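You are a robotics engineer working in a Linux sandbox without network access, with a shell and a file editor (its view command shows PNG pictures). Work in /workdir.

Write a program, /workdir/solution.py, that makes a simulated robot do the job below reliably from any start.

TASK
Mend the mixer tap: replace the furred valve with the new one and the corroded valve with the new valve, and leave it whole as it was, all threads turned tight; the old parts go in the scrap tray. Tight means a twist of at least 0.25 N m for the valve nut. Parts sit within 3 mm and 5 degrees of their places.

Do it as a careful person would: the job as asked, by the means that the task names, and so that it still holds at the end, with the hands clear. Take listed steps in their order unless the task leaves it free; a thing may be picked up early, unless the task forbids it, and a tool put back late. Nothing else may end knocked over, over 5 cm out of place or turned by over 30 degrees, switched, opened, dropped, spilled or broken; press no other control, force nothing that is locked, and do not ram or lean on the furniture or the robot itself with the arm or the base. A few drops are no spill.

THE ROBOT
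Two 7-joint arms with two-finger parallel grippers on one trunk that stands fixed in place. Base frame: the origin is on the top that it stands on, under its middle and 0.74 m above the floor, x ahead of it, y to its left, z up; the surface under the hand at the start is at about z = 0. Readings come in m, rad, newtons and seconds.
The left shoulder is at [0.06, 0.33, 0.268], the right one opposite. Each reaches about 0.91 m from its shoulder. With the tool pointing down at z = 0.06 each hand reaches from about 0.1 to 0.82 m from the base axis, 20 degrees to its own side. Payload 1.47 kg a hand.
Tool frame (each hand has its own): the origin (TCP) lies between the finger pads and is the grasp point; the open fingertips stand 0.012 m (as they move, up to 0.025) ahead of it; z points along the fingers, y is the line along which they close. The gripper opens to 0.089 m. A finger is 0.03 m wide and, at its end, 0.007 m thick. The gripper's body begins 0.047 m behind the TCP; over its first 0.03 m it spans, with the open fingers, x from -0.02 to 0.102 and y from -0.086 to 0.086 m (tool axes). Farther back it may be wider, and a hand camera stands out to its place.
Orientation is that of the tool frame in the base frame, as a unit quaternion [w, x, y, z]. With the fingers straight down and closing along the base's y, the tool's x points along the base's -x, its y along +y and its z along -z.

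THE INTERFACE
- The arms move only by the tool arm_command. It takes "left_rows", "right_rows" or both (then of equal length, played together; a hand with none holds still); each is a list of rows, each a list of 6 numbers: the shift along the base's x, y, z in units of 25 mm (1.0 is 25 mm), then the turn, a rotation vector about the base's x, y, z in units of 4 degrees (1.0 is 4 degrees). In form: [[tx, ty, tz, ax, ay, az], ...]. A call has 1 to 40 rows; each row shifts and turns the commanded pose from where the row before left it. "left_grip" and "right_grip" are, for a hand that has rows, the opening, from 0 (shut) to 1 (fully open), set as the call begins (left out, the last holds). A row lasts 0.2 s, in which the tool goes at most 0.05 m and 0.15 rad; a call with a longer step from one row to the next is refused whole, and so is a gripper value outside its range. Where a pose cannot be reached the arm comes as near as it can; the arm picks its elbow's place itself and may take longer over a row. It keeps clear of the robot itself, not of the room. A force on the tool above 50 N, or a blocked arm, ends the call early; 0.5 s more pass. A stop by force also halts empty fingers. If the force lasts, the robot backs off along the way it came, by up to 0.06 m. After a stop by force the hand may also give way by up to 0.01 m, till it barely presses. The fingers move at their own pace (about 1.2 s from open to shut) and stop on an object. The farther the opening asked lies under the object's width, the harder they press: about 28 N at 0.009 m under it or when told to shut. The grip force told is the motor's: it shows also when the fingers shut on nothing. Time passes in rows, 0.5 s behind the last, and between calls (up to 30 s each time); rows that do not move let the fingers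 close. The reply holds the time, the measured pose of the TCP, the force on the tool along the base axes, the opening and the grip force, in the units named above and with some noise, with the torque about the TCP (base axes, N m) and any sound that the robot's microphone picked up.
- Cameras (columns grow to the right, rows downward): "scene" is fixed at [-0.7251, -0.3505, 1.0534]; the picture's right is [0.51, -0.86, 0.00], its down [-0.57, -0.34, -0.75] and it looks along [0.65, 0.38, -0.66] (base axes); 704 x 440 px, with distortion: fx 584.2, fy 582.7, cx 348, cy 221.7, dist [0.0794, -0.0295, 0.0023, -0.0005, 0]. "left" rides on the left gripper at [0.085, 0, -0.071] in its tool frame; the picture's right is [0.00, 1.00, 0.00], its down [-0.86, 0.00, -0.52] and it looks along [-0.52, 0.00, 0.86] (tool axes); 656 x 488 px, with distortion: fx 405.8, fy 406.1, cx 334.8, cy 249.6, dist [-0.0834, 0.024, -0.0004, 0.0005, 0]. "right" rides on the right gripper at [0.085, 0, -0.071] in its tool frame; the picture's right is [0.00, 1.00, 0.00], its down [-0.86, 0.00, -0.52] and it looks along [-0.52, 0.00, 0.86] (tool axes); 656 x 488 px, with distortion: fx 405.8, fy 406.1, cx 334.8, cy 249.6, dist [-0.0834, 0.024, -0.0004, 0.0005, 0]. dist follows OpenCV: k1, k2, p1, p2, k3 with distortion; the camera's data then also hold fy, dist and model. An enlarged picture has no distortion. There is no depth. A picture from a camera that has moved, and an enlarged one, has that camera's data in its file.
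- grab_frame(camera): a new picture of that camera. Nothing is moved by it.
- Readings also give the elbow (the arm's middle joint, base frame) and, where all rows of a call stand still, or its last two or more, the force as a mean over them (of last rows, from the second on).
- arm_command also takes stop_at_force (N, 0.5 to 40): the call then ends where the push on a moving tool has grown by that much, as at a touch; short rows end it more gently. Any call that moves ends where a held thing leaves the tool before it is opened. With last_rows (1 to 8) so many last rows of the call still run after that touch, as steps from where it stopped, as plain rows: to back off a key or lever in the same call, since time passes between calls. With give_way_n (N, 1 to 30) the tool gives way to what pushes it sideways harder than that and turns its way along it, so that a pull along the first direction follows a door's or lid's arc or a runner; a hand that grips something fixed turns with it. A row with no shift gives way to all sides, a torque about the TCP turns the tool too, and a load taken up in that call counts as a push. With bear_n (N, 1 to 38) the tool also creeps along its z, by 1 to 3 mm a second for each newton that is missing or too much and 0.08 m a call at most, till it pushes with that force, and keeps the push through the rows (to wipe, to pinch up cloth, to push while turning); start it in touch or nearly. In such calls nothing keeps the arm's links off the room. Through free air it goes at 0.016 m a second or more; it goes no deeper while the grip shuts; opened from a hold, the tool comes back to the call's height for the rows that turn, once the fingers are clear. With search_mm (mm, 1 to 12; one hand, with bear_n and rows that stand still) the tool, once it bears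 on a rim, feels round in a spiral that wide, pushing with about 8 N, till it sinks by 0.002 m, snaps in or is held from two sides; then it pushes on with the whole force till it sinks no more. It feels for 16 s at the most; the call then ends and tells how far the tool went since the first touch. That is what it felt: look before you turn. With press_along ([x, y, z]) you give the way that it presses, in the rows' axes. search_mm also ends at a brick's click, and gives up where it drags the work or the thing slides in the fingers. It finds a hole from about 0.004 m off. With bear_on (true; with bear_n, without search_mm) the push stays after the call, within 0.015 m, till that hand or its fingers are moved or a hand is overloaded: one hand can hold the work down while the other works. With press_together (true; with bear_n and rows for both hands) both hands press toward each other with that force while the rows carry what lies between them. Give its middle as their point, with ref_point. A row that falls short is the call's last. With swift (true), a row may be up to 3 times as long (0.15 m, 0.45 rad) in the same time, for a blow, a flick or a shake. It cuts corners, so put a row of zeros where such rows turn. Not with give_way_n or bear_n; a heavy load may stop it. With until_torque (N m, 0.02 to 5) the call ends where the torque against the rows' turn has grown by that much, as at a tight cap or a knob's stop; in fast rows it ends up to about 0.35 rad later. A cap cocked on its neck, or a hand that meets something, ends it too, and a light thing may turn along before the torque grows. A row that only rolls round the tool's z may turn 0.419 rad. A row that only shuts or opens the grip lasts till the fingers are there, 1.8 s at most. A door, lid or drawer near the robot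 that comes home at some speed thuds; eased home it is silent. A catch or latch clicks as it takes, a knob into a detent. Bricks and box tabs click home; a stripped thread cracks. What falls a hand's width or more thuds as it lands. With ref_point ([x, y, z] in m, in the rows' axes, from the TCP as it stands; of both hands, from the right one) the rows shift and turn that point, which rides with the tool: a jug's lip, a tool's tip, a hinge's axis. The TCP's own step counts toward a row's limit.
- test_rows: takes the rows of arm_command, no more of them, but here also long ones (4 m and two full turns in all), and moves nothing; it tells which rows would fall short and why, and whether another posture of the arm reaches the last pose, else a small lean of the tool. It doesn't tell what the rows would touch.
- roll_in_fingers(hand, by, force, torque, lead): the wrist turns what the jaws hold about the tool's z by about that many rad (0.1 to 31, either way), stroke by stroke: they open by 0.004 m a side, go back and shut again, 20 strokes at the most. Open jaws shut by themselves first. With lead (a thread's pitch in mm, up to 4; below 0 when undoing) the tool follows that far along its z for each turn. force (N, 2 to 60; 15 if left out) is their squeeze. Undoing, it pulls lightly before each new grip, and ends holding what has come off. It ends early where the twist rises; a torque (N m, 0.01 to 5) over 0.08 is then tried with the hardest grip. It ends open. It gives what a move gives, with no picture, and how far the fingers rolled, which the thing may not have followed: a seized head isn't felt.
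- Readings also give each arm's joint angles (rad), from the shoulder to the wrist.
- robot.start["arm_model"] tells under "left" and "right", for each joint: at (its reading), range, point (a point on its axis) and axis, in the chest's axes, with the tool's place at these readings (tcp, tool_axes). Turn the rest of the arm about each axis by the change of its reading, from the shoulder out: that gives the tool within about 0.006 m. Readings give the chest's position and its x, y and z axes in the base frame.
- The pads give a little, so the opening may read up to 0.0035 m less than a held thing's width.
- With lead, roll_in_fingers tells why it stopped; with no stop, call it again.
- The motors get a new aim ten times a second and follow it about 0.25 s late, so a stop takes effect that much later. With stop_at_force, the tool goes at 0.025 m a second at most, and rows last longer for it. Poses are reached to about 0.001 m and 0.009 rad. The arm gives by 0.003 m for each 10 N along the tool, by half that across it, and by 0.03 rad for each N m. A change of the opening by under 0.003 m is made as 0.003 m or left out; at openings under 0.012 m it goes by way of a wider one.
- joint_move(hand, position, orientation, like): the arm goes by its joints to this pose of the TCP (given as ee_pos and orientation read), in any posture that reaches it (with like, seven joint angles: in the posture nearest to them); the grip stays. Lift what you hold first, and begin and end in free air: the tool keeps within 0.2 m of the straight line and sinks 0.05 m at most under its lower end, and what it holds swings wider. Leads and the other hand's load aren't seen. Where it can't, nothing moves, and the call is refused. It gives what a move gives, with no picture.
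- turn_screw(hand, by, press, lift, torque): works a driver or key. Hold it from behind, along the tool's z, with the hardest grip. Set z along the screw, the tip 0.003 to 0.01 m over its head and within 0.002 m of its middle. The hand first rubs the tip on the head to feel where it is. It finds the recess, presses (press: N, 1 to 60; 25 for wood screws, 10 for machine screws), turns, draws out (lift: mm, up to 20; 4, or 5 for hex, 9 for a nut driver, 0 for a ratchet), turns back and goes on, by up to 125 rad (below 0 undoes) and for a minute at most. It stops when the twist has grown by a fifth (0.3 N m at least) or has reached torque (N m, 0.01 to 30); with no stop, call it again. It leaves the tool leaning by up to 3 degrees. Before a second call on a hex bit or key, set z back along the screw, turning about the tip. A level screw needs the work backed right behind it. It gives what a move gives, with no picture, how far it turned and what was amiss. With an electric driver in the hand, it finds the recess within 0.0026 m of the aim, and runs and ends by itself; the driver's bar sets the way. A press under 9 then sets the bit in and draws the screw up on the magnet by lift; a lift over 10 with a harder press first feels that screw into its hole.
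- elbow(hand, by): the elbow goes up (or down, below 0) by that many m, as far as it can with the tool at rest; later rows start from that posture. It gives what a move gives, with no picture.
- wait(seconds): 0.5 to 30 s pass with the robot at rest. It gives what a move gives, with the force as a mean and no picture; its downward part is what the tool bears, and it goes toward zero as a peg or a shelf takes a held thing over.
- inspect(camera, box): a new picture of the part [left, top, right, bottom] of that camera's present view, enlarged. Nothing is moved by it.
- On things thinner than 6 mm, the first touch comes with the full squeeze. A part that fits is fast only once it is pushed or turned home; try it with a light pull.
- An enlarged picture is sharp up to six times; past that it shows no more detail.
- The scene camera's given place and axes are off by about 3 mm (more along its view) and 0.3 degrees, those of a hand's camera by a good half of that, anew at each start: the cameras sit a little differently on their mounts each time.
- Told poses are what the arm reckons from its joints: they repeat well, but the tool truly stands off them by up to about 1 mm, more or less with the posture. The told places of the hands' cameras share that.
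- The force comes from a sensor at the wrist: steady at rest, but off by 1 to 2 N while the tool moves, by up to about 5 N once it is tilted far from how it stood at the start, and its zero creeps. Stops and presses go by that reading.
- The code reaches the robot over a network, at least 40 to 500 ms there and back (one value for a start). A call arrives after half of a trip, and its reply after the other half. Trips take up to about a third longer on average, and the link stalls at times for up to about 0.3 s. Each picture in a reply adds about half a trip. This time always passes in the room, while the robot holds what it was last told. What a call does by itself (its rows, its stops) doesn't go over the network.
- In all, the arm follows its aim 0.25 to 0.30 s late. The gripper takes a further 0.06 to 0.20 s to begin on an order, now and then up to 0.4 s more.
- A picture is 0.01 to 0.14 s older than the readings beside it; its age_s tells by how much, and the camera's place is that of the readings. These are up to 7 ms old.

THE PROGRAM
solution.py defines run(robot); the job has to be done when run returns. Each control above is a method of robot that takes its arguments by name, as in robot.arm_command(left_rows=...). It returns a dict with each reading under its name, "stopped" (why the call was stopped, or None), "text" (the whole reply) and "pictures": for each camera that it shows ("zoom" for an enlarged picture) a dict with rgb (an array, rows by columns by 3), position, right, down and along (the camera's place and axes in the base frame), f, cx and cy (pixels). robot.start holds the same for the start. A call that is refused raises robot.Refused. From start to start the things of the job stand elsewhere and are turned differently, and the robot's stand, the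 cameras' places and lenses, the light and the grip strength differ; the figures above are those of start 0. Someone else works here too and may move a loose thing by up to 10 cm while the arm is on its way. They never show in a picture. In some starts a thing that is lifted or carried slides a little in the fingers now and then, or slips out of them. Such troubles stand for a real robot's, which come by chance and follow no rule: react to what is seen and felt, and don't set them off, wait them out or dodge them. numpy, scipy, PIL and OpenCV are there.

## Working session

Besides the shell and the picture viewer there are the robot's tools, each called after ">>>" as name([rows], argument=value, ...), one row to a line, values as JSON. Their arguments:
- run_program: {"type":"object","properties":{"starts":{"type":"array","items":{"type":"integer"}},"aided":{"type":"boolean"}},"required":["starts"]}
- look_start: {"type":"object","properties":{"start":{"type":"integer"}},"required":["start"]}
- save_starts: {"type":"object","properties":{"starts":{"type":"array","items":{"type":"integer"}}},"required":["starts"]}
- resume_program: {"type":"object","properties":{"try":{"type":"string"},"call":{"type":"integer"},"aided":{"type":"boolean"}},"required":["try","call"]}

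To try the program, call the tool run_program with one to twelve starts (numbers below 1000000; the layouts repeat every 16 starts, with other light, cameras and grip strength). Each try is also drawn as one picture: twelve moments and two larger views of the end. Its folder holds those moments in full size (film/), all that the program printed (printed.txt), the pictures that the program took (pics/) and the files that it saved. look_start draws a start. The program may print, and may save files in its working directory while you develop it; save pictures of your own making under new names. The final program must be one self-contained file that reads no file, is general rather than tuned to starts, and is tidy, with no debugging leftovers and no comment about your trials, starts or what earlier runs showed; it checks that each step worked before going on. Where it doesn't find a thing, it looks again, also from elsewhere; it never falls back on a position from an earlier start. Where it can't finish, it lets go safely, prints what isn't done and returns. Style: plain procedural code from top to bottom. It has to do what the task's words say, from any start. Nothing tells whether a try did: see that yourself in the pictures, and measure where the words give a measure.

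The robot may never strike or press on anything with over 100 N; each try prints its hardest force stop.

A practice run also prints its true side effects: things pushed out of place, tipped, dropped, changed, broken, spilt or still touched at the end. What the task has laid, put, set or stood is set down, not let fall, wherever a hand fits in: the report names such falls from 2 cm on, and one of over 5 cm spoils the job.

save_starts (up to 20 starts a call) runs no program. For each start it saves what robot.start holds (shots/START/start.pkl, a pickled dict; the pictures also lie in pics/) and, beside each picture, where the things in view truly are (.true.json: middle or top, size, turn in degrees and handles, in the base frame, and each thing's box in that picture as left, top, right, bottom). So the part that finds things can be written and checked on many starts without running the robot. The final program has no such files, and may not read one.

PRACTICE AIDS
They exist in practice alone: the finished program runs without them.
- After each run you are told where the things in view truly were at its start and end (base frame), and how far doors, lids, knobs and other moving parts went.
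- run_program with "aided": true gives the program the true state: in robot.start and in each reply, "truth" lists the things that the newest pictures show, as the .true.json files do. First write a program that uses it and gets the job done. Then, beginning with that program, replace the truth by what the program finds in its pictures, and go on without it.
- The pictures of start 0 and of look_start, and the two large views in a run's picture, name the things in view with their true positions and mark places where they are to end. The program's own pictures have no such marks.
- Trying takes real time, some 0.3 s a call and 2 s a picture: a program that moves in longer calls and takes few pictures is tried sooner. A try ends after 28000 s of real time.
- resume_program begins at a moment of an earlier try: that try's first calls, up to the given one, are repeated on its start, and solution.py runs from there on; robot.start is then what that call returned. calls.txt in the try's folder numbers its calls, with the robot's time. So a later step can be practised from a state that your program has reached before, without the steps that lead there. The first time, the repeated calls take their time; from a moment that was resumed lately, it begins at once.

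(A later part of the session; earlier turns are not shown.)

```bash
cd /workdir && sed -n 1,420p src/40_task.py
```

```text
# ---------------------------------------------------------------- choosing a grip

def hovering(kind, poses):
    """From here the camera has the top of a part in the middle of its picture."""
    return backed(poses, HOVER + length(kind) - KINDS[kind]['holds'][0][1] - 0.025)


def lifted(kind, spot, poses):
    """Straight up, until a part is clear of the column or of the tray's rim."""
    return shifted(poses, max(0.045, KINDS[kind]['clear'] - spot[2] if spot[2] > 0.08 else 0) * UP)


def all_yaws():
    return WORLD['tap_yaw'] + np.arange(24) * np.pi / 12


def grip_yaws(part):
    """A head is held by its flats, a part on end anyhow, and one that lies across its axis."""
    if part['yaw'] is not None:
        return part['yaw'] + np.arange(8) * np.pi / 4
    if abs(part['axis'][2]) > 0.97:
        return all_yaws()
    return bearing(part['axis']) + np.add.outer([0, np.pi], [0, -0.2, 0.2]).ravel()


def grip_poses(part, yaws, pitch=0.0, hold=0, offset=0.0):
    """Poses whose pads begin at a hold's place along the part, and stay off what it rests on."""
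    poses = np.column_stack([np.zeros((len(yaws), 3)), yaws, np.full(len(yaws), pitch)])
    axes = tool_axes(poses)
    along = KINDS[part['kind']]['holds'][hold][1] + np.abs(part['axis'] @ axes) @ PAD_HALF
    pads = part['foot'] + along[:, None] * part['axis'] + offset * heading(poses[:, 3])
    pads[:, 2] = np.maximum(pads[:, 2], base(part)[2] + 0.002 + np.abs(axes[:, 2]) @ PAD_HALF)
    return backed(shifted(poses, pads), PAD_MIDDLE)


def stances(hand, kind, spot, poses):
    """(cost, pose) for the poses at a spot that leave the hand room, also lifted and drawn back; the best first."""
    sight = [(*(CAMERA * share + (1 - share) * HOVER * UP), 0.004) for share in (0.2, 0.4, 0.6)]
    above = clearances(hand, hovering(kind, poses), jaw_gap(kind), sight, spare=spot)
    cost = (cramp(clearances(hand, poses, jaw_gap(kind), spare=spot))
            + cramp(clearances(hand, lifted(kind, spot, poses), jaw_gap(kind), spare=spot))
            + cramp(above[:, len(sight):]) + cramp(above[:, :len(sight)], -1)
            + 0.05 * np.abs(twist(hand, poses)) + 0.03 * np.abs(twist(hand, poses) - twist(hand, here(hand)))
            + np.where(np.abs(twist(hand, poses)) < MAX_TWIST, 3 * np.abs(poses[:, 4]), np.inf))
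    return [(cost[i], poses[i]) for i in np.argsort(cost) if cost[i] < np.inf]


def varied(options, count, spread=0.7):
    """The first few (cost, pose) whose yaws are well apart."""
    chosen = []
    for cost, pose in options:
        if len(chosen) < count and all(abs(wrap(pose[3] - other[3])) > spread for _, other in chosen):
            chosen.append((cost, pose))
    return chosen


def upright_stances(hand, kind, spot, pitch=0.0):
    return stances(hand, kind, spot, grip_poses(standing(kind, spot), all_yaws(), pitch))


def least_cost(hand, kind, spot, pitch=0.0):
    return min((cost for cost, _ in upright_stances(hand, kind, spot, pitch)), default=np.inf)


def release_pitch(lean):
    """The pitch at which a part that leans so in the jaws is set down, and its quarter turns from upright then."""
    upright = np.arctan2(lean[0], -lean[2])
    for quarters in (0, 1, -1, 2, -2):
        if RELEASE_PITCHES[0] < upright - quarters * np.pi / 2 < RELEASE_PITCHES[1]:
            return upright - quarters * np.pi / 2, abs(quarters)


def grips(part, needs, most_stops=3, margin=12):
    """Ways to take a part, the best first.

    `needs` gives the cost of delivering it for each (hand, pitch) that can. A grip's `stops` tells how often
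    the part has to be set down and taken anew before it is upright in such a grip.
    """
    kind, found = part['kind'], []
    holds = np.roll(range(len(KINDS[kind]['holds'])), not is_upright(part))
    styles = [(3 * rank + 400 * abs(offset), pitch, hold, offset)
              for pitch in PITCHES for rank, hold in enumerate(holds) for offset in (0, -0.008, 0.008)]
    for awkward, pitch, hold, offset in sorted(styles, key=lambda style: style[0] + 3 * abs(style[1])):
        if awkward + 3 * abs(pitch) > min((grip['cost'] for grip in found), default=np.inf) + margin:
            break
        plain = is_upright(part) and not awkward and part['place'] != 'loose'
        for hand in HANDS:
            options = stances(hand, kind, base(part), grip_poses(part, grip_yaws(part), pitch, hold, offset))
            if part['yaw'] is not None and part['place'] == 'bench':
                options = sorted(((c + 3 * (pose[3] != part['yaw']), pose) for c, pose in options), key=lambda o: o[0])
            for cost, pose in varied(options, 2):
                stops = 0 if plain and (hand, pitch) in needs else 1 + release_pitch(part['axis'] @ tool_axes(pose))[1]
                cost += awkward + (7 * stops if stops else needs[hand, pitch] - min(needs.values()))
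                cost += 3 * len(part['misses'][1:]) * WORLD['dice'].random()
                if stops <= most_stops:
                    found.append(dict(cost=cost, stops=stops, hand=hand, yaw=pose[3], style=(pitch, hold, offset)))
    return sorted(found, key=lambda grip: grip['cost'])


# ---------------------------------------------------------------- taking and setting down

def feel_down(hand, goal, force):
    """Move to the goal, slowly at the end, until something is met. Returns how far short it stopped."""
    short = np.inf
    for _ in range(4):
        start = here(hand)
        way = max(np.linalg.norm(goal[:3] - start[:3]), 1e-6)
        marks = np.r_[np.arange(way - 0.005, 0.014, -0.005), np.arange(min(way - 0.001, 0.014), 0, -0.0012), 0] / way
        poses = shifted(np.tile(goal, (len(marks), 1)), marks[:, None] * (start[:3] - goal[:3]))
        stopped = play(hand, rows_through(hand, poses), stop_at_force=force)['stopped']
        before, short = short, np.linalg.norm(goal[:3] - here(hand)[:3])
        if not stopped or short < 0.009 or before - short < 0.0015:
            break
    return short


def note_hold(hand, part):
    """Note where the part's middle is, and how it leans, in the tool's axes. The jaws have centred it."""
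    axes = orientation(hand).as_matrix()
    part.update(place='hand', grasp=(middle(part) - here(hand)[:3]) @ axes * [1, 0, 1],
                lean=unit(part['axis'] @ axes * [1, 0, 1]), misses=[])
    WORLD['held'][hand] = part


def close_on(hand, part, pose, width):
    """Move onto a part and shut the jaws. Raises Lost where they do not find it."""
    start = here(hand)
    if feel_down(hand, pose, 6) < 0.003:
        settle(hand, pose)
        if abs(set_jaws(hand, 0) - width) < 0.004:
            return note_hold(hand, part)
        set_jaws(hand, jaw_gap(part['kind']))
    straight(hand, start)
    raise missed(part, middle(part), 'was not between the fingers')


def look_again(hand, part):
    """Correct a part's place from close by. Returns the picture; raises Lost where it does not show the part."""
    picture = snap(hand)
    foot, score = fit_place(picture, part, 0.025)
    if score < GOOD_FIT:
        raise missed(part, middle(part), 'is not where it was')
    part['foot'] = foot
    if part['kind'] == 'head' and is_upright(part):
        yaw = flat_yaw(picture, part, part['yaw'] or here(hand)[3])
        if part['yaw'] is None or abs(yaw - part['yaw']) > 0.05:
            part['yaw'] = yaw
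    return picture


def go_over(part, needs, most_stops):
    """Hover over a part with open jaws. Returns the grip that this prepares."""
    for _ in range(2):
        for grip in (grips(part, needs, most_stops) or grips(part, needs))[:8]:
            kind, pose = part['kind'], grip_poses(part, [grip['yaw']], *grip['style'])[0]
            if travel(grip['hand'], hovering(kind, pose), jaw_gap(kind), then=[pose, lifted(kind, base(part), pose)]):
                return grip
        map_round(base(part))
    raise Trouble('the %s cannot be reached' % part['name'])


def pick_up(part, needs, most_stops=3):
    """Take a part from the column, or from where a last look shows it, and lift it. Returns the grip."""
    on_column = part['place'] in ('tap', 'loose')
    for _ in range(3):
        grip, foot, yaw = go_over(part, needs, most_stops), part['foot'], part['yaw']
        if not on_column:
            look_again(grip['hand'], part)
        if apart(foot, part['foot']) < 0.005 and yaw == part['yaw']:
            break
    hand, kind, spot = grip['hand'], part['kind'], base(part)
    pose = grip_poses(part, [grip['yaw']], *grip['style'])[0]
    if not on_column:
        straight(hand, hovering(kind, pose))
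    close_on(hand, part, pose, KINDS[kind]['holds'][grip['style'][1]][0])
    if on_column and (straight(hand, shifted(pose, 0.021 * UP), step=0.002)['stopped'] or reading(hand, 'force')[2] < -20):
        del WORLD['held'][hand]
        raise Trouble('the %s does not come off' % part['name'])
    straight(hand, lifted(kind, spot, pose), step=0.012)
    return grip


def placings(hand, spot, yaws=None):
    """(cost, pose) for setting the held part on a spot, the best first."""
    part, yaws = WORLD['held'][hand], all_yaws() if yaws is None else yaws
    pitch, quarters = release_pitch(part['lean'])
    centre = spot + (girth(part['kind']) if quarters == 1 else length(part['kind']) / 2) * UP
    poses = np.column_stack([np.tile(centre, (len(yaws), 1)), yaws, np.full(len(yaws), pitch)])
    return stances(hand, part['kind'], spot, shifted(poses, -tool_axes(poses) @ part['grasp']))


def as_set(part, pose, place, height):
    """The held part as it will rest when it is let go at this pose."""
    axes = tool_axes(pose)
    axis = axes @ part['lean']
    axis = UP * np.sign(axis[2]) if abs(axis[2]) > 0.7 else heading(bearing(axis))
    resting = dict(part, place=place, axis=axis, yaw=pose[3] if part['kind'] == 'head' and axis[2] > 0 else None,
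                   foot=pose[:3] + axes @ part['grasp'] - axis * length(part['kind']) / 2)
    return dict(resting, foot=resting['foot'] + (height - base(resting)[2]) * UP)


def let_go(hand, place, height):
    """Open the jaws on a part that rests at this height, and draw back."""
    part = WORLD['held'].pop(hand)
    part.update(as_set(part, here(hand), place, height))
    set_jaws(hand, jaw_gap(part['kind']))
    straight(hand, hovering(part['kind'], here(hand)))


def carry_over(hand, spot, yaws=None):
    """Bring the held part over a spot. Returns the pose that will set it there, or None."""
    for _, pose in varied(placings(hand, spot, yaws), 3):
        if travel(hand, lifted(WORLD['held'][hand]['kind'], spot, pose), then=[pose]):
            return pose
    return None


def set_down(hand, pose, place, height):
    """Lower the held part until it stands, and let go. False, with the part lifted again, where the spot is taken."""
    above = here(hand)
    if feel_down(hand, shifted(pose, -0.005 * UP), 3) > 0.017:
        straight(hand, above)
        return False
    let_go(hand, place, height)
    return True


def free_spots(hand, takers):
    """Bare places on the bench, near the work, that this hand and one of the takers reach with ease."""
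    spots = map_points()[(WORLD['bare'] > 0.04) & on_bench(map_points(), 0.08)]
    room = room_gap(spots + 0.005 * UP)
    stretch = {h: np.maximum(np.abs(apart(spots, SHOULDER[h]) - 0.48) - 0.18, 0) for h in HANDS}
    cost = (0.3 * apart(spots, here(hand)) + 0.7 * apart(spots, WORLD['column']['axis']) + 3 * np.maximum(0.1 - room, 0)
            + sum(3 * np.maximum(0.26 - apart(spots, post), 0) for post in (*SHOULDER.values(), -0.05 * heading(0.0)))
            + 2 * stretch[hand] + 2 * np.min([stretch[h] for h in takers], 0) + np.where(room > 0.05, 0, np.inf))
    while cost.min(initial=np.inf) < np.inf:
        yield cost.min(), spots[cost.argmin()]
        cost[apart(spots, spots[cost.argmin()]) < 0.05] = np.inf


def park(hand, needs, most_stops=0):
    """Set the held part on a bare place from which it can go on with so many stops at most."""
    part = WORLD['held'][hand]
    spots = list(islice(free_spots(hand, {taker for taker, _ in needs}), 40))
    for some in (spots[:8], spots[8:24], spots[24:]):
        plans = []
        for distance, spot in some:
            for cost, pose in varied(placings(hand, spot), 1 if release_pitch(part['lean'])[1] != 1 else 4):
                onward = grips(as_set(part, pose, 'bench', 0.0), needs, most_stops, margin=0)
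                if onward:
                    plans.append((10 * distance + cost + onward[0]['cost'], spot, pose))
        for _, spot, pose in sorted(plans, key=lambda plan: plan[0])[:6]:
            above = lifted(part['kind'], spot, pose)
            if (travel(hand, backed(pose, 0.13), then=[above, pose])
                    and bare_reach(snap(hand), spot[None, None])[0, 0] > 0.02):
                straight(hand, above)
                if set_down(hand, pose, 'bench', 0.0):
                    return
    raise Trouble('there is no free place for the %s' % part['name'])


def take(part, needs):
    """Get a part upright into a grip that can deliver it, by way of the bench if need be. Returns that grip."""
    most_stops = 3
    for _ in range(6):
        grip = pick_up(part, needs, most_stops)
        if grip['stops'] == 0:
            return grip
        most_stops = grip['stops'] - 1
        park(grip['hand'], needs, most_stops)
    raise Trouble('no grip will do for the %s' % part['name'])


# ---------------------------------------------------------------- finding a part again

def ground_height(points, kind):
    """The height of what a part of this kind would rest on at these points. Only a nut has room on the tap's body."""
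    u, w = tap_coordinates(points)
    on_board = (np.abs(u) < BOARD_SIZE[0] / 2) & (np.abs(w) < BOARD_SIZE[1] / 2)
    on_body = (np.abs(u) < COLUMN_PITCH / 2) & (np.abs(w) < BODY_RADIUS) & (kind == 'nut')
    on_column = apart(points, WORLD['column']['axis']) < 0.02
    return np.select([on_column, on_body, on_board, over_tray(points)],
                     [KINDS[kind]['seat'], BODY_HEIGHT, BOARD_SIZE[2], TRAY_FLOOR])


def with_clues(picture, part, point):
    """A picture with its edges, and with the share round each pixel of the colours that set a part off from wood."""
    r, g, b = np.moveaxis(np.log(cv2.GaussianBlur(picture['rgb'], (0, 0), 1.2) + 8), -1, 0)
    tint, least = (g - b, 0.25) if part['kind'] == 'nut' else (g - r, 0.1)
    mask = tint > least + np.median(np.r_[tint[wood_mask(picture) & ~colour_mask(picture, 'red')], 0])
    size = 0.009 * picture['f'] / np.linalg.norm(point - picture['position'])
    cap = colour_mask(picture, part['colour']) if part['kind'] == 'head' else np.zeros_like(mask)
    cap &= cv2.GaussianBlur(np.float32(cap), (0, 0), 2.5 * size) < 0.22
    if part['kind'] == 'valve':
        mask &= (ndimage.distance_transform_edt(~colour_mask(picture, 'blue')) < size) == (part['name'] == 'new valve')
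    return dict(picture, share=cv2.GaussianBlur(np.float32(mask | cap), (0, 0), size),
                cap=cv2.GaussianBlur(np.float32(cap), (0, 0), 0.4 * size),
                rough=edge_field(picture['rgb'], size / 5), fine=edge_field(picture['rgb'], 0.5 + size / 17))


def resemblance(pictures, kind, feet, axes, edges):
    """For each foot and axis, how well a part suits the pictures. Its top counts extra: it tells the ends apart."""
    scores, shape = np.zeros(len(feet)), KINDS[kind]['shape']
    for picture in pictures:
        share, cap = (sample(picture[clue], project(picture, feet + along * axes)[None])[0]
                      for clue, along in (('share', CORE), ('cap', length(kind))))
        facing, some = (unit(picture['position'] - feet) * axes).sum(1), share >= min(0.15, share.max())
        whole, top = (match(picture, picture[edges], pieces, feet[some], axes[some]) for pieces in (shape, shape[-1:]))
        scores[some] += np.minimum(share[some] / 0.3, 1) * np.where(facing[some] > 0.3, 0.8 * whole + 0.25 * top, whole)
        scores += 0.3 * cap * (facing > -0.2)
    return scores / len(pictures)


def rough_fits(pictures, kind, spot, lifts):
    """(score, foot, axis) of the best fit round a spot for each way that a part may rest, the best first."""
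    spots, round_about = spot * [1, 1, 0] + grid(0.015, 0.003), heading(np.arange(24) * np.pi / 12)
    spots = np.vstack([spots + (ground_height(spots, kind) + lift)[:, None] * UP for lift in lifts])
    fits = []
    for axis in [UP, -UP, *round_about, *unit(4 * UP + round_about[::4]), *unit(2 * UP + round_about[::2])]:
        feet = spots - CORE * axis * [1, 1, 0] - base(standing(kind, 0 * UP, axis=axis))[2] * UP
        scores = resemblance(pictures, kind, feet, np.tile(axis, (len(feet), 1)), 'rough')
        fits.append((scores.max(), feet[scores.argmax()], axis))
    return sorted(fits, key=lambda fit: -fit[0])


def fit_freely(pictures, kind, foot, axis):
    """Shift and tilt a part until it suits all pictures best. Returns (score, foot, axis)."""
    for size, edges in zip((3, 3, 3, 1.5, 1.5, 1, 0.5, 0.3), ['rough'] * 4 + ['fine'] * 4):
        change = size * WORLD['dice'].normal(0, 1, (2, 300, 3)) * np.linspace(0, 1, 300)[:, None] ** 0.5
        axes = unit(axis + 0.06 * change[1])
        feet = foot + 0.001 * change[0] + CORE * (axis - axes)
        scores = resemblance(pictures, kind, feet, axes, edges)
        foot, axis = feet[scores.argmax()], axes[scores.argmax()]
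    return scores.max(), foot, axis


def sightings(picture, kind):
    """(score, spot) for the lone patches of a part's colour where the picture should show the ground, the best first."""
    spots = map_points() + (ground_height(map_points(), kind) + CORE)[..., None] * UP
    seen = (apart(spots, picture['position']) < 0.4) & on_bench(spots)
    seen[seen] = in_sight(picture, spots[seen], room_gap)
    share = sample(picture['share'], project(picture, spots)) * seen
    contrast = share - 1.5 * ndimage.uniform_filter(share, 11) / (ndimage.uniform_filter(np.float32(seen), 11) + 0.01)
    found = []
    while contrast.max() > 0.15 and len(found) < 10:
        spot = spots.reshape(-1, 3)[contrast.argmax()]
        score, foot, axis = fit_freely([picture], kind, *rough_fits([picture], kind, spot, [0])[0][1:])
        found.append((score * contrast.max(), foot + CORE * axis))
        contrast[apart(spots, spot) < 0.03] = 0
    return sorted(found, key=lambda sighting: -sighting[0])


def at_rest(part, foot, axis):
    """A part as it rests, given a fit. None where the fit has it in the air, in the ground or in its twin's place."""
    part = dict(part, foot=foot, axis=axis, yaw=None)
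    kind, centre = part['kind'], middle(part)
    over_ground = base(part)[2] - ground_height(foot + CORE * axis, kind)
    if apart(centre, WORLD['column']['axis']) < 0.02:
        return dict(part, place='loose') if -0.006 < over_ground < 0.045 else None
    twins = [other for other in WORLD['parts'] if other['kind'] == kind and other['place'] != 'lost']
    if not -0.007 < over_ground < 0.025 or any(apart(middle(twin), centre) < 0.02 for twin in twins):
        return None
    axis = UP * np.sign(axis[2]) if abs(axis[2]) > 0.94 else heading(bearing(axis)) if abs(axis[2]) < 0.26 else axis
    part.update(axis=axis, foot=centre - axis * length(kind) / 2)
    if over_ground < 0.007:
        part['foot'] += (ground_height(foot + CORE * axis, kind) - base(part)[2]) * UP
    return dict(part, place='bench')


def identify(pictures, part, spot):
    """(score, part as it would rest) for the fits at a spot. One inside another thing counts for less."""
    pictures = [with_clues(picture, part, spot) for picture in pictures]
    rough = rough_fits(pictures, part['kind'], spot, np.arange(0, 0.04, 0.007) if spot[2] > 0.09 else (0, 0.016))
    opposite = min(rough, key=lambda fit: fit[2] @ rough[0][2])
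    fits = [fit_freely(pictures, part['kind'], foot, axis) for _, foot, axis in rough[:8] + [opposite]]
    cores = [foot + CORE * axis + grid(0.006, 0.006) for _, foot, axis in fits]
    inside = [room_gap(core, WORLD['column']['axis']).max() < 0.003 for core in cores]
    return [(score - 0.2 * within, resting) for (score, foot, axis), within in zip(fits, inside)
            for resting in [at_rest(part, foot, axis)] if resting]


def search(part, places, least):
    """Look at each place, and from two more sides at what may be the part. After each, yield the fits so far."""
    column, eyes, tried, fits = WORLD['column']['axis'], [], [], []
    for place in places:
        picture = view(place, 0.4, [eye for at, eye in eyes if apart(at, place) < 0.1], WORLD['dice'].random() * (least < 0.2))
        if picture is None:
            continue
        eyes.append((place, picture['position']))
        update_map([picture])
        suspects = [spot for score, spot in sightings(with_clues(picture, part, place), part['kind']) if score > least]
        suspects += [seat_point(WORLD['column'], part['kind']) + CORE * UP] * int(apart(place, column) < 0.08)
        for spot in [spot for spot in suspects if all(apart(spot, other) > 0.02 for other in tried)][:3]:
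            tried.append(spot)
            pictures = [picture]
            for _ in range(2):
                pictures += filter(None, [view(spot, 0.22, [other['position'] for other in pictures], 0.5)])
            fits += identify(pictures, part, spot) if len(pictures) > 1 else []
            yield fits
        yield fits


def seek(part):
    """Find a part again: by touch if it may have fallen onto the column, else round where it was, else anywhere.

    The longer the search goes on, the poorer a fit it accepts.
    """
    kind, column, misses = part['kind'], WORLD['column']['axis'], part['misses']
    if len(misses) < 3 and apart(misses[0], column) < 0.06 and apart(misses[-1], column) < 0.06:
        rest = KINDS[kind]['seat'] + THREAD_PITCH * THREAD_TURNS * (kind == 'nut')
        return part.update(place='loose', foot=column + rest * UP, axis=UP, yaw=WORLD['tap_yaw'] if kind == 'head' else None)
    bench = [tap_point(u, w) for u in (-0.5, -0.25, 0, 0.25, 0.5) for w in (-0.16, 0.1, 0.36)]
    places = [misses[-1], misses[0], misses[0]] + sorted(bench, key=lambda place: apart(place, misses[0]))
    for count, fits in enumerate(chain(search(part, places, 0.3), search(part, places, 0.1))):
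        for score, resting in sorted(fits, key=lambda fit: -fit[0]):
            if score > max(0.65 - 0.03 * count, GOOD_FIT) and sum(apart(base(resting), miss) < 0.02 for miss in misses) < 4:
                return part.update(resting)
    raise Trouble('the %s was not found again' % part['name'])
```

```bash
cd /workdir && sed -n 420,801p src/40_task.py; cat dev/tail.py; cat build.sh; cat dev/drops.py
```

```text
    raise Trouble('the %s was not found again' % part['name'])


def persist(step, *arguments):
    """Do a step; whenever it loses a part, find that part and do the step again."""
    for _ in range(15):
        try:
            for part in WORLD['parts']:
                if part['place'] == 'lost':
                    seek(part)
            return step(*arguments)
        except Lost as loss:
            print(loss)
    raise Trouble('parts keep getting lost')


# ---------------------------------------------------------------- work at a column

def seat_point(column, kind):
    return column['axis'] + KINDS[kind]['seat'] * UP


def turning_yaws(hand, column):
    """The longest run of yaws, in rising order, through which the hand can turn the nut."""
    yaws = bearing(column['axis'] - SHOULDER[hand]) + np.linspace(-1, 1, 29) * (MAX_TWIST - 0.3)
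    poses = grip_poses(standing('nut', seat_point(column, 'nut')), yaws)
    cost = cramp(clearances(hand, poses, jaw_gap('nut'), spare=column['axis']))
    labels, count = ndimage.label(cost < cost.min() + 0.8)
    return max((yaws[labels == label] for label in range(1, count + 1)), key=len, default=yaws[:0])


def stroke_yaws(hand, column):
    """With the hand at the nut: send the other arm away, and keep the turning yaws that the robot can follow."""
    yaws = turning_yaws(hand, column)
    poses = grip_poses(column['nut'], yaws)
    make_room(hand, poses, 0.2)
    now = np.abs(twist(hand, poses) - twist(hand, here(hand))).argmin()
    first = next((i for i in range(now) if in_reach(hand, poses[i:now + 1][::-1])), now)
    last = next((i for i in range(len(yaws) - 1, now, -1) if in_reach(hand, poses[now:i + 1])), now)
    if last - first < 2:
        raise Trouble('there is no room to turn the nut')
    return yaws[first:last + 1]


def hand_cost(hand, column):
    """How little room a hand has for the work at a column."""
    room = sum(least_cost(hand, kind, seat_point(column, kind)) for kind in ('head', 'nut', 'valve'))
    stroke = max(len(turning_yaws(hand, column)) - 3, 1e-3)
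    return room + 12 / stroke + 3 * abs(apart(column['axis'], SHOULDER[hand]) - 0.4)


def measure_column(hand, column):
    """See the cap from several sides: that gives the column's axis and the camera's error."""
    head, seen = column['head'], []
    options = varied(upright_stances(hand, 'head', head['foot']), 4, 1.2)
    poses = [pose for index, (cost, pose) in enumerate(options) if index < 2 or cost < options[0][0] + 1]
    for pose in sorted(poses, key=lambda pose: twist(hand, pose) * np.sign(-twist(hand, here(hand)) or 1)):
        if travel(hand, hovering('head', pose), jaw_gap('head')):
            foot, score = fit_place(snap(hand), head, 0.012)
            if score > GOOD_FIT:
                seen.append((complex(*foot[:2]), np.exp(1j * here(hand)[3])))
    if len(seen) < 2:
        return False
    feet, sides = np.array(seen).T
    terms = np.vstack([np.column_stack([np.ones(len(sides)), sides]), [0, 0.15]])
    axis, error = np.linalg.lstsq(terms, np.r_[feet, 0], rcond=None)[0]
    WORLD['camera_error'][hand] += [error.real, -error.imag, 0]
    column['axis'] = np.array([axis.real, axis.imag, 0])
    for kind in KINDS:
        column[kind]['foot'] = seat_point(column, kind)
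    return True


def turn(hand, angle, step, rise=0.0, after=(), **options):
    """Turn the tool about the upright. Returns the reply and the angle that it turned."""
    before, count = twist(hand, here(hand)), int(abs(angle) / step) + 1
    reply = play(hand, [row(rise / count * UP, angle / count * UP)] * count + list(after), **options)
    return reply, twist(hand, here(hand)) - before


def regrip_nut(hand, column, yaw, turns_up):
    """Let go of the nut, turn back to this yaw and take it again."""
    width = KINDS['nut']['holds'][0][0]
    set_jaws(hand, width + 0.008)
    column['nut']['foot'] = seat_point(column, 'nut') + THREAD_PITCH * np.clip(turns_up, 0, THREAD_TURNS) * UP
    pose = grip_poses(column['nut'], [yaw])[0]
    turn(hand, twist(hand, pose) - twist(hand, here(hand)), 0.38)
    straight(hand, pose)
    if abs(set_jaws(hand, 0) - width) > 0.004:
        raise Trouble('the nut is not between the fingers')


def unscrew(hand, column):
    """Undo the nut stroke by stroke, with a light pull after each, and lift it off."""
    nut, yaws = column['nut'], turning_yaws(hand, column)
    poses = grip_poses(nut, yaws[[len(yaws) // 2, -1, 0]])
    pose = next((pose for pose in poses if travel(hand, hovering('nut', pose), jaw_gap('nut'), then=[pose])), None)
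    if pose is None or feel_down(hand, pose, 6) > 0.003:
        raise Trouble('the nut cannot be reached')
    yaws = stroke_yaws(hand, column)
    stroke = (yaws[-1] - yaws[0]) / (2 * np.pi)
    for turns in np.arange(0, 3 * THREAD_TURNS, stroke):
        regrip_nut(hand, column, yaws[0], turns)
        turn(hand, 2 * np.pi * stroke, 0.26, THREAD_PITCH * stroke)
        if not play(hand, [row(0.001 * UP)] * 10 + [STILL], stop_at_force=8)['stopped']:
            pose[3] = here(hand)[3]
            nut['foot'] = nut['foot'] + (here(hand)[2] - grip_poses(nut, yaws[:1])[0, 2]) * UP
            note_hold(hand, nut)
            straight(hand, lifted('nut', seat_point(column, 'nut'), pose), step=0.012)
            return
    raise Trouble('the nut does not come off')


def put_on(hand, column, yaws):
    """Lower the held part onto its column. False, with the part lifted again, where it does not go down."""
    name = WORLD['held'][hand]['kind']
    kind, seat = KINDS[name], seat_point(column, name)
    pose = next((pose for pose in (carry_over(hand, seat, some) for some in yaws) if pose is not None), None)
    if pose is None:
        raise Trouble('the column cannot be reached with the %s' % name)
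    home = 0.004 + THREAD_PITCH * THREAD_TURNS * (name == 'nut')
    above = shifted(pose, (kind['entry'] + 0.003 - kind['seat']) * UP)
    if feel_down(hand, above, 5) < 0.002:
        settle(hand, above)
        feel_down(hand, shifted(pose, -0.004 * UP), 8)
    for _ in range(2):
        if here(hand)[2] - pose[2] > home:
            play(hand, [STILL] * 3, bear_n=8, search_mm=5)
            feel_down(hand, np.r_[here(hand)[:2], pose[2] - 0.004, here(hand)[3:]], 8)
    if here(hand)[2] - pose[2] <= home:
        return True
    straight(hand, lifted(name, seat, np.r_[here(hand)[:2], pose[2:]]), step=0.012)
    return False


def tighten(hand, column, yaws):
    """Turn the nut on in small steps. Returns the twist that it has borne at least twice."""
    regrip_nut(hand, column, yaws[-1], 0)
    twists = [0.0]
    for _ in range(min(30, int((yaws[-1] - yaws[0]) / 0.03))):
        turn(hand, -0.03, 0.1, after=[STILL])
        twists = sorted(twists + [reading(hand, 'wrist_torque')[2]])
        if twists[-2] >= TIGHT:
            break
    return twists[-2]


def screw_down(hand, column):
    """Run the nut down its thread and tighten it. False where it binds before it is down."""
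    del WORLD['held'][hand]
    column['nut'].update(place='tap', axis=UP, foot=seat_point(column, 'nut') + THREAD_PITCH * THREAD_TURNS * UP)
    yaws = stroke_yaws(hand, column)
    stroke, turns = yaws[-1] - yaws[0], 0.0
    while turns < 3 * THREAD_TURNS:
        regrip_nut(hand, column, yaws[-1], THREAD_TURNS - turns)
        if turns < 0.5:
            reply, angle = turn(hand, -stroke, 0.26, bear_n=4)
        else:
            reply, angle = turn(hand, -stroke, 0.2, -THREAD_PITCH * stroke / (2 * np.pi), until_torque=0.15)
        turns += max(-angle / (2 * np.pi), 0.05)
        if reply['stopped'] and tighten(hand, column, yaws) >= TIGHT_ENOUGH:
            set_jaws(hand, jaw_gap('nut'))
            straight(hand, hovering('nut', here(hand)))
            return turns > THREAD_TURNS - 0.7
    raise Trouble('the nut does not get tight')


def press_cap(hand, head):
    """Press on the cap with shut fingers until the head snaps home, giving way to what pushes sideways."""
    over = np.r_[head['foot'][:2], CAP_HEIGHT + 0.037, head['yaw'], 0]
    straight(hand, over)
    set_jaws(hand, 0)
    play(hand, [row(-0.001 * UP)] * 30, stop_at_force=3)
    pushed = np.zeros(3)
    while np.linalg.norm(reading(hand, 'force')) < 43 and pushed[2] > -0.03:
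        step = 0.00015 * reading(hand, 'force') * [1, 1, 0] - 0.0015 * UP
        reply = play(hand, [row(step), STILL])
        pushed = np.zeros(3) if reply['stopped'] else pushed + step
        if reply['stopped'] or 'snap' in reply['text']:
            break
    play(hand, [row((0.012 * UP - pushed) / 4)] * 4 + [STILL])


def holds_fast(hand, head):
    """Try the head with a light pull."""
    pose = grip_poses(head, [head['yaw']])[0]
    set_jaws(hand, jaw_gap('head'))
    feel_down(hand, pose, 6)
    set_jaws(hand, 0)
    bare, fast = reading(hand, 'force')[2], False
    for _ in range(6):
        reply = play(hand, [row(0.0006 * UP), STILL, STILL])
        fast = bare - reading(hand, 'force')[2] > 2 and 'pop' not in reply['text']
        if fast:
            break
    set_jaws(hand, jaw_gap('head'))
    straight(hand, hovering('head', pose))
    return fast


# ---------------------------------------------------------------- the tray

def tray_spots():
    """(cost, spot) for the places on the tray's floor that are clear of what is in it."""
    centre, yaw = WORLD['tray']
    spots = [(0.5 * (a == 0) + 0.2 * (b != 0), centre + a * heading(yaw) + b * heading(yaw + np.pi / 2) + TRAY_FLOOR * UP)
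             for a in (-0.03, 0.03, 0) for b in (0, -0.018, 0.018)]
    inside = [part for part in WORLD['parts'] if part['place'] == 'tray']
    return [(cost, spot) for cost, spot in spots if all(
        apart(spot, part['foot'] + share * length(part['kind']) * part['axis']) > 0.03
        for part in inside for share in (0, 0.5, 1))]


def tray_plans(hand, pitch):
    """(cost, spot) for the places in the tray that this hand reaches at this pitch, the best first."""
    plans = [(cost + least_cost(hand, 'valve', spot, pitch), spot) for cost, spot in tray_spots()]
    return sorted((plan for plan in plans if plan[0] < np.inf), key=lambda plan: plan[0])


def over_tray(points):
    centre, yaw = WORLD['tray']
    sides = (points - centre) @ heading(yaw + np.array([0, np.pi / 2])).T
    return (np.abs(sides) < TRAY_SIZE[:2] / 2).all(-1)


def in_tray(point):
    return over_tray(point) and point[2] < 0.015


def see_tray(picture):
    """Find the tray in this picture or in others, and follow it if it has been moved. Returns that picture."""
    centre, eyes = WORLD['tray'][0], []
    for offset in [np.zeros(3)] * 2 + list(0.15 * heading(np.arange(6) * np.pi / 3)):
        tray = picture and spot_tray(picture)
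        if tray:
            WORLD['tray'] = tray
            for part in WORLD['parts']:
                if part['place'] == 'tray' and apart(tray[0], centre) > 0.015:
                    part['foot'] = part['foot'] + tray[0] - centre
            return picture
        picture = view(centre + offset, 0.38, eyes)
        eyes += [picture['position']] if picture else []
    raise Trouble('the tray was not found again')


def scrap(valve):
    """Stand an old valve in the tray. One that has fallen in is left there only if the fingers cannot get at it."""
    barred = set()
    while valve['place'] != 'tray':
        needs = {(hand, pitch): plans[0][0] for hand in HANDS for pitch in PITCHES[:-1]
                 for plans in [tray_plans(hand, pitch)] if plans and (hand, pitch) not in barred}
        if not needs:
            raise Trouble('the tray is out of reach')
        if in_tray(base(valve)) and (len(valve['misses']) > 2 or not grips(valve, needs)):
            return valve.update(place='tray')
        grip = take(valve, needs)
        hand, pitch = grip['hand'], grip['style'][0]
        for _, spot in tray_plans(hand, pitch)[:1]:
            there = any(travel(hand, backed(pose, 0.16)) for _, pose in varied(placings(hand, spot), 2))
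            see_tray(snap(hand) if there else None)
        for _, spot in tray_plans(hand, pitch)[:2]:
            pose = carry_over(hand, spot)
            if pose is not None and set_down(hand, pose, 'tray', TRAY_FLOOR):
                break
        else:
            barred.add((hand, pitch))
            park(hand, {pair: cost for pair, cost in needs.items() if pair not in barred} or needs)


def check_tray(valves):
    """See that the old valves are in the tray."""
    for valve in valves:
        scrap(valve)
    picture = see_tray(None)
    for valve in valves:
        foot, score = fit_place(picture, valve, 0.015)
        if score < GOOD_FIT or not in_tray(base(dict(valve, foot=foot))):
            raise missed(valve, middle(valve), 'is not seen in the tray')


# ---------------------------------------------------------------- the steps

def strip(hand, column, kind):
    """Take a part off the column and stand it on the bench."""
    part, needs = column[kind], {(hand, 0.0): 0}
    if part['place'] == 'tap' and kind == 'nut':
        unscrew(hand, column)
        park(hand, needs)
    elif base(part)[2] > 0.03:
        grip = pick_up(part, needs)
        if kind == 'head':
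            column.setdefault('head_yaw', grip['yaw'])
        park(grip['hand'], needs, max(grip['stops'] - 1, 0))


def fit(hand, column, part):
    """Put a part on the column and make it fast. One that will not go on is set aside, to be looked at anew."""
    kind, needs = part['kind'], {(hand, 0.0): 0}
    take(part, needs)
    if kind == 'nut':
        yaws = turning_yaws(hand, column)
        if put_on(hand, column, [yaws[[len(yaws) // 2]], yaws]):
            if screw_down(hand, column):
                return
            unscrew(hand, column)
    elif kind == 'head':
        flats = WORLD['tap_yaw'] + np.arange(8) * np.pi / 4
        first = np.abs(wrap(flats - column.get('head_yaw', 0))).argmin()
        if put_on(hand, column, [flats[[first]], flats]):
            let_go(hand, 'tap', KINDS[kind]['seat'])
            part['foot'] = seat_point(column, kind)
            for _ in range(2):
                press_cap(hand, part)
                if holds_fast(hand, part):
                    return
            pick_up(part, needs, 0)
    elif put_on(hand, column, [None]):
        return let_go(hand, 'tap', KINDS[kind]['seat'])
    park(hand, needs)
    raise missed(part, middle(part), 'did not go home')


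def mend(column):
    """Strip one column, change its valve and build it up again."""
    WORLD['column'] = column
    hands = sorted((hand_cost(hand, column), hand) for hand in HANDS)
    hand = next((hand for cost, hand in hands if cost < 100 and measure_column(hand, column)), None)
    if hand is None:
        raise Trouble('neither hand can work at the %s column' % column['name'])
    for kind in ('head', 'shroud', 'nut'):
        persist(strip, hand, column, kind)
    persist(scrap, column['valve'])
    other = next(other for other in WORLD['columns'] if other is not column)
    new = max(spare_valves(), key=lambda valve: 1 / apart(valve['foot'], column['axis']) - 1 / apart(valve['foot'], other['axis']))
    for part in (new, column['nut'], column['shroud'], column['head']):
        persist(fit, hand, column, part)


def list_columns():
    """Note both columns and the parts that are on them."""
    for name, colour, u in (('hot', 'red', -COLUMN_PITCH / 2), ('cold', 'blue', COLUMN_PITCH / 2)):
        column = dict(name=name, axis=tap_point(u, 0))
        for kind in KINDS:
            column[kind] = standing(kind, seat_point(column, kind), name=name + ' ' + kind, place='tap', colour=colour)
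            WORLD['parts'].append(column[kind])
        column['head']['yaw'] = WORLD['tap_yaw']
        WORLD['columns'].append(column)


def stand_back(hand):
    """Set down whatever the hand has, and go up to rest."""
    if hand in WORLD['held']:
        try:
            park(hand, {(hand, 0.0): 0}, 3)
        except Lost:
            pass
        except Trouble:
            feel_down(hand, shifted(here(hand), -here(hand)[2] * UP), 3)
            WORLD['held'].pop(hand)
    if reading(hand, 'grasp_force') > 5:
        set_jaws(hand, min(float(reading(hand, 'opening')) + 0.02, FULL_OPENING))
    withdraw(hand)


def run(robot):
    WORLD.clear()
    WORLD.update(robot=robot, now=dict(robot.start), parts=[], columns=[], held={}, dice=np.random.default_rng(0),
                 camera_error={hand: np.zeros(3) for hand in HANDS})
    try:
        picture = find_tap()
        list_columns()
        survey(picture)
        for column in WORLD['columns']:
            mend(column)
        persist(check_tray, [column['valve'] for column in WORLD['columns']])
    except (Trouble, robot.Refused) as trouble:
        print('not finished:', trouble)
    for hand in HANDS:
        try:
            stand_back(hand)
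        except (Trouble, robot.Refused) as trouble:
            print('the %s hand is not clear: %s' % (hand, trouble))


# ---- dev only
import pickle as _pk, time as _tm, sys as _sys, traceback as _tb
_run, _call, _fit_place, _seek, _play, _identify, _sightings = run, call, fit_place, seek, play, identify, sightings
_LOG = []; _T = {'truth': []}; _DROP = np.random.default_rng(1); _SEEKS = []
DEV_INHAND = False; DEV_DROP = 0.0; DEV_MAXDROPS = 8; DEV_TILT = 0.0; DEV_EACH = 9
def _who():
    f = _sys._getframe(2); names = []
    while f and len(names) < 9:
        n = f.f_code.co_name
        if n in ('_run', 'run'): break
        if n not in ('play', 'call', '<listcomp>', '<genexpr>', 'persist', 'mend', '_w', 'follow', 'swing', 'take') and n not in names[-1:]: names.append(n)
        f = f.f_back
    return '<'.join(names[:4])
def _near(mid, kind):
    c = [t for t in _T['truth'] if 'centre' in t and kind in t['name'] and 'block' not in t['name'] and (kind != 'valve' or 'nut' not in t['name'])]
    return min(c, key=lambda t: np.linalg.norm(np.array(t['centre']) - mid), default=None)
def call(name, **a):
    n = len(_LOG) + 1
    try: r = _call(name, **a)
    except Exception as e:
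        _LOG.append(dict(name=name, args=a, refused=str(e))); print('  %d %s REFUSED %s' % (n, name, e)); raise
    if r.get('truth'): _T['truth'] = r['truth']
    _LOG.append(dict(name=name, args=a, who=_who(), reply={k: v for k, v in r.items() if k != 'pictures'},
                     held={h: {k: v for k, v in p.items()} for h, p in WORLD['held'].items()}, parts=[dict(p) for p in WORLD['parts']] if name == 'grab_frame' else None,
                     err={h: e.copy() for h, e in WORLD['camera_error'].items()}, tray=WORLD.get('tray')))
    note = ' | '.join(l for l in r['text'].split('\n') if not l.startswith(('left_', 'right_', 't:', 'chest', 'left joints', 'right joints')))
    note = note.replace('the force on the tool changed by as much as was asked', 'touch').split('; the commanded')[0]
    if name == 'test_rows':
        if 'short' in r['text']: print('  %d test %s' % (n, r['text'][:230]))
    elif name in ('grab_frame', 'inspect'): print('  %d pic %s %s' % (n, a['camera'], _who()))
    else:
        h = a.get('hand') or ('left' if 'left_rows' in a else 'right'); p = here(h)
        print('  %d %s %.0f %s [%.4f %.4f %.4f %.0f %.0f] j3 %.2f F%s Tz %.2f op %.4f g %.0f %s %s' % (n, h[0], r.get('t', 0), 'JM' if name == 'joint_move' else len(a.get(h + '_rows', [])), *p[:3], *np.degrees(p[3:]), reading(h, 'joint angles')[2], str(reading(h, 'force').tolist()).replace(',', ''), reading(h, 'wrist_torque')[2], reading(h, 'opening'), reading(h, 'grasp_force'), _who(), note[:150]))
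    return r
def fit_place(picture, part, reach):
    f, s = _fit_place(picture, part, reach)
    if 'name' in part:
        mid = middle(dict(part, foot=f)); t = _near(mid, part['kind'])
        print('   FIT', part['name'], mid.round(4), 'score %.2f' % s, 'truth', t and (t['name'], t['centre'], t['tilt']))
    return f, s
def identify(pictures, part, spot):
    fits = _identify(pictures, part, spot)
    s, q = max(fits, key=lambda f: f[0], default=(0, None))
    print('   IDENT', len(pictures), spot.round(3), '%.2f' % s, q and (middle(q).round(3), q['axis'].round(2), q['place']))
    return fits
def sightings(picture, kind):
    found = _sightings(picture, kind)
    print('   sight', *['%.2f%s' % (s, p.round(2)) for s, p in found[:4]])
    return found
def seek(part):
    n0, lost_at = len(_LOG), part['misses'][-1].copy()
    try: _seek(part)
    finally:
        _SEEKS.append(dict(first=n0 + 1, last=len(_LOG), lost_at=lost_at, part=dict(part)))
        t = _near(middle(part), part['kind'])
        print('   SEEK', part['name'], 'lost at', lost_at.round(3), '->', part['place'], middle(part).round(4), 'tilt %.0f' % np.degrees(np.arccos(np.clip(part['axis'][2], -1, 1))), 'truth', t and (t['name'], t['centre'], t['tilt'], t['yaw']))
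def play(hand, rows, opening=None, **options):
    part = WORLD['held'].get(hand)
    if part and len(rows) > 1 and _T.get('drops', 0) < DEV_MAXDROPS and part.get('drops', 0) < DEV_EACH and _DROP.random() < DEV_DROP and 'bear_n' not in options:
        k = _DROP.integers(1, len(rows))
        if not _play(hand, rows[:k], opening, **options)['stopped']:
            if DEV_TILT and _DROP.random() < DEV_TILT and room_gap(here(hand)[None, :3] + [[0, 0, 0]])[0] > 0.06 and here(hand)[2] > 0.09:
                turn_ = _DROP.normal(0, 1, 3) * [1, 1, 0]
                _call('arm_command', **{hand + '_rows': [row(0 * UP, 0.12 * unit(turn_))] * 4}); _LOG.append(dict(name='tilt'))
            _T['drops'] = _T.get('drops', 0) + 1; part['drops'] = part.get('drops', 0) + 1
            call('arm_command', **{hand + '_rows': [STILL] * 3, hand + '_grip': (reading(hand, 'opening') + 0.012) / FULL_OPENING})
            print('   DROP', part['name'], here(hand).round(3))
            check_hold(dict(text='left the tool'))
    return _play(hand, rows, opening, **options)
def _inhand(hand, tag):
    part = WORLD['held'].get(hand)
    if not part: return
    call('grab_frame', camera=hand); axes = orientation(hand).as_matrix(); p = here(hand)[:3]
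    t = _near(p + axes @ part['grasp'], part['kind'])
    if t: print('   INHAND', tag, part['name'], 'true mid', (1000 * (np.array(t['centre']) - p) @ axes).round(1), 'thought', (1000 * part['grasp']).round(1), 'tilt', t['tilt'], t['name'])
def _after(name, tag):
    f = globals()[name]
    def _w(hand, *a, **k):
        r = f(hand, *a, **k); _inhand(hand, tag); return r
    globals()[name] = _w
def run(robot):
    global _DROP
    np.set_printoptions(suppress=True, linewidth=200, precision=4)
    _DROP = np.random.default_rng(int(robot.start['pictures']['scene']['rgb'].sum()))
    if robot.start.get('truth') and DEV_INHAND:
        _after('carry_over', 'arrived')
    try:
        _run(robot)
    except Exception:
        _tb.print_exc(file=_sys.stdout)
    _pk.dump(dict(log=_LOG, seeks=_SEEKS, start={k: v for k, v in robot.start.items() if k != 'pictures'}, world={k: v for k, v in WORLD.items() if k not in ('robot', 'clutter')}), open('log.pkl', 'wb'))
    print('cpu %.0f' % _tm.process_time()); print(' ' * 2500)
#!/bin/sh
cd /workdir
if [ "$1" = final ]; then cat src/*.py > solution.py; else cat src/*.py dev/tail.py $1 > solution.py; fi
python3 -c "import solution"


DEV_DROP = 0.2; DEV_MAXDROPS = 9; DEV_TILT = 0.5; DEV_EACH = 1
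```

```bash
cd /workdir && ls; ls tries 2>/dev/null | tail -20; cat dev/ev.sh; cat dev/s1.py
```

```text
build.sh
dev
old
pics
runs
shots
solution.py
src
start0
#!/bin/sh
for d in /workdir/runs/$1*; do echo "== $(basename $d)"; grep -v "^  [0-9]\|FIT\|sight\|^ *$\|INHAND" $d/printed.txt | sed -e "s/slipped out of the fingers/slip/; s/array//g; s/lost at \[[^]]*\]//; s/  */ /g" | awk '/IDENT/{for(i=1;i<=NF;i++) if($i ~ /]$/){printf "id%s ", $(i+1); break}; next} /DROP/{printf "D "; next} /SEEK/{sub(/ SEEK [a-z]* [a-z]*/,""); print; next} {printf "%s | ", $0}' | cut -c1-230; echo; done
from rest import *
import os,time
def episodes():
    for d in sorted(glob.glob('/workdir/runs/02[6-9]*')+glob.glob('/workdir/runs/0[3-9]*')):
        run=os.path.basename(d); D=restore(run)
        for k in D['seeks']:
            ns=[n for n in range(k['first'],k['last']+1) if D['log'][n-1]['name']=='grab_frame' and D['log'][n-1]['args']['camera']!='scene']
            if not ns: continue
            at_call(D,ns[0]); W=S.WORLD; W['tray']=D['log'][ns[0]-1]['tray']
            cols=W['columns']; done=sum(p['place']=='tap' for p in W['parts'] if p['name'].startswith('cold'))
            W['column']=cols[0] if done==4 and not k['part']['name'].startswith('cold') else cols[1]
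            yield run,D,k,ns
def get(run,D,n):
    e=D['log'][n-1]; h=e['args']['camera']
    at_call(D,n)
    arms=[S.robot_balls(a,S.here(a)[None],S.reading(a,'opening')) for a in S.HANDS]
    return dict(pic(run,n,S.orientation(h).apply(e['err'][h] if 'err' in e else np.zeros(3))),balls=[b for c,r,_ in arms for b in zip(c[0],r+0.003)])
def target(p):
    return p['position']+p['along']*p['position'][2]/-p['along'][2]
if __name__=='__main__':
  R=[]
  for run,D,k,ns in episodes():
    part=k['part']; t=part.get('true'); kind=part['kind']
    if run=='026_start22' and ns[0]>420 or int(run[:3])%2!=int(sys.argv[1]): continue
    wide=ns[:-2] if t else ns
    out=[]
    for n in wide[:4]:
        p=get(run,D,n); t0=time.time(); f=S.sightings(S.with_clues(p,part,target(p)),kind)
        tru=np.array(t['centre']) if t else np.full(3,9.)
        rank=[i for i,x in enumerate(f) if S.apart(x[3],tru)<0.035]
        fa=[x for i,x in enumerate(f) if i not in rank]
        px=S.project(p,tru); R+=[(run,n,kind,i in rank,*x) for i,x in enumerate(f)]
        out.append('n%d %s F %s (%d)'%(n,'r%d %.2f/%.2f'%(rank[0],f[rank[0]][0],f[rank[0]][2]) if rank else '-' if not t else 'MISS%s'%px.round(),'%.2f/%.2f%s'%(fa[0][0],fa[0][2],S.project(p,fa[0][3]).round()) if fa else '',len(f)))
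    print(run,part['name'],t and 't%d z%.2f'%(t['tilt'],t['centre'][2]),' | '.join(out),'%.1fs'%(time.time()-t0),flush=True)
  pickle.dump(R,open('/tmp/s1_%s.pkl'%sys.argv[1],'wb'))
```

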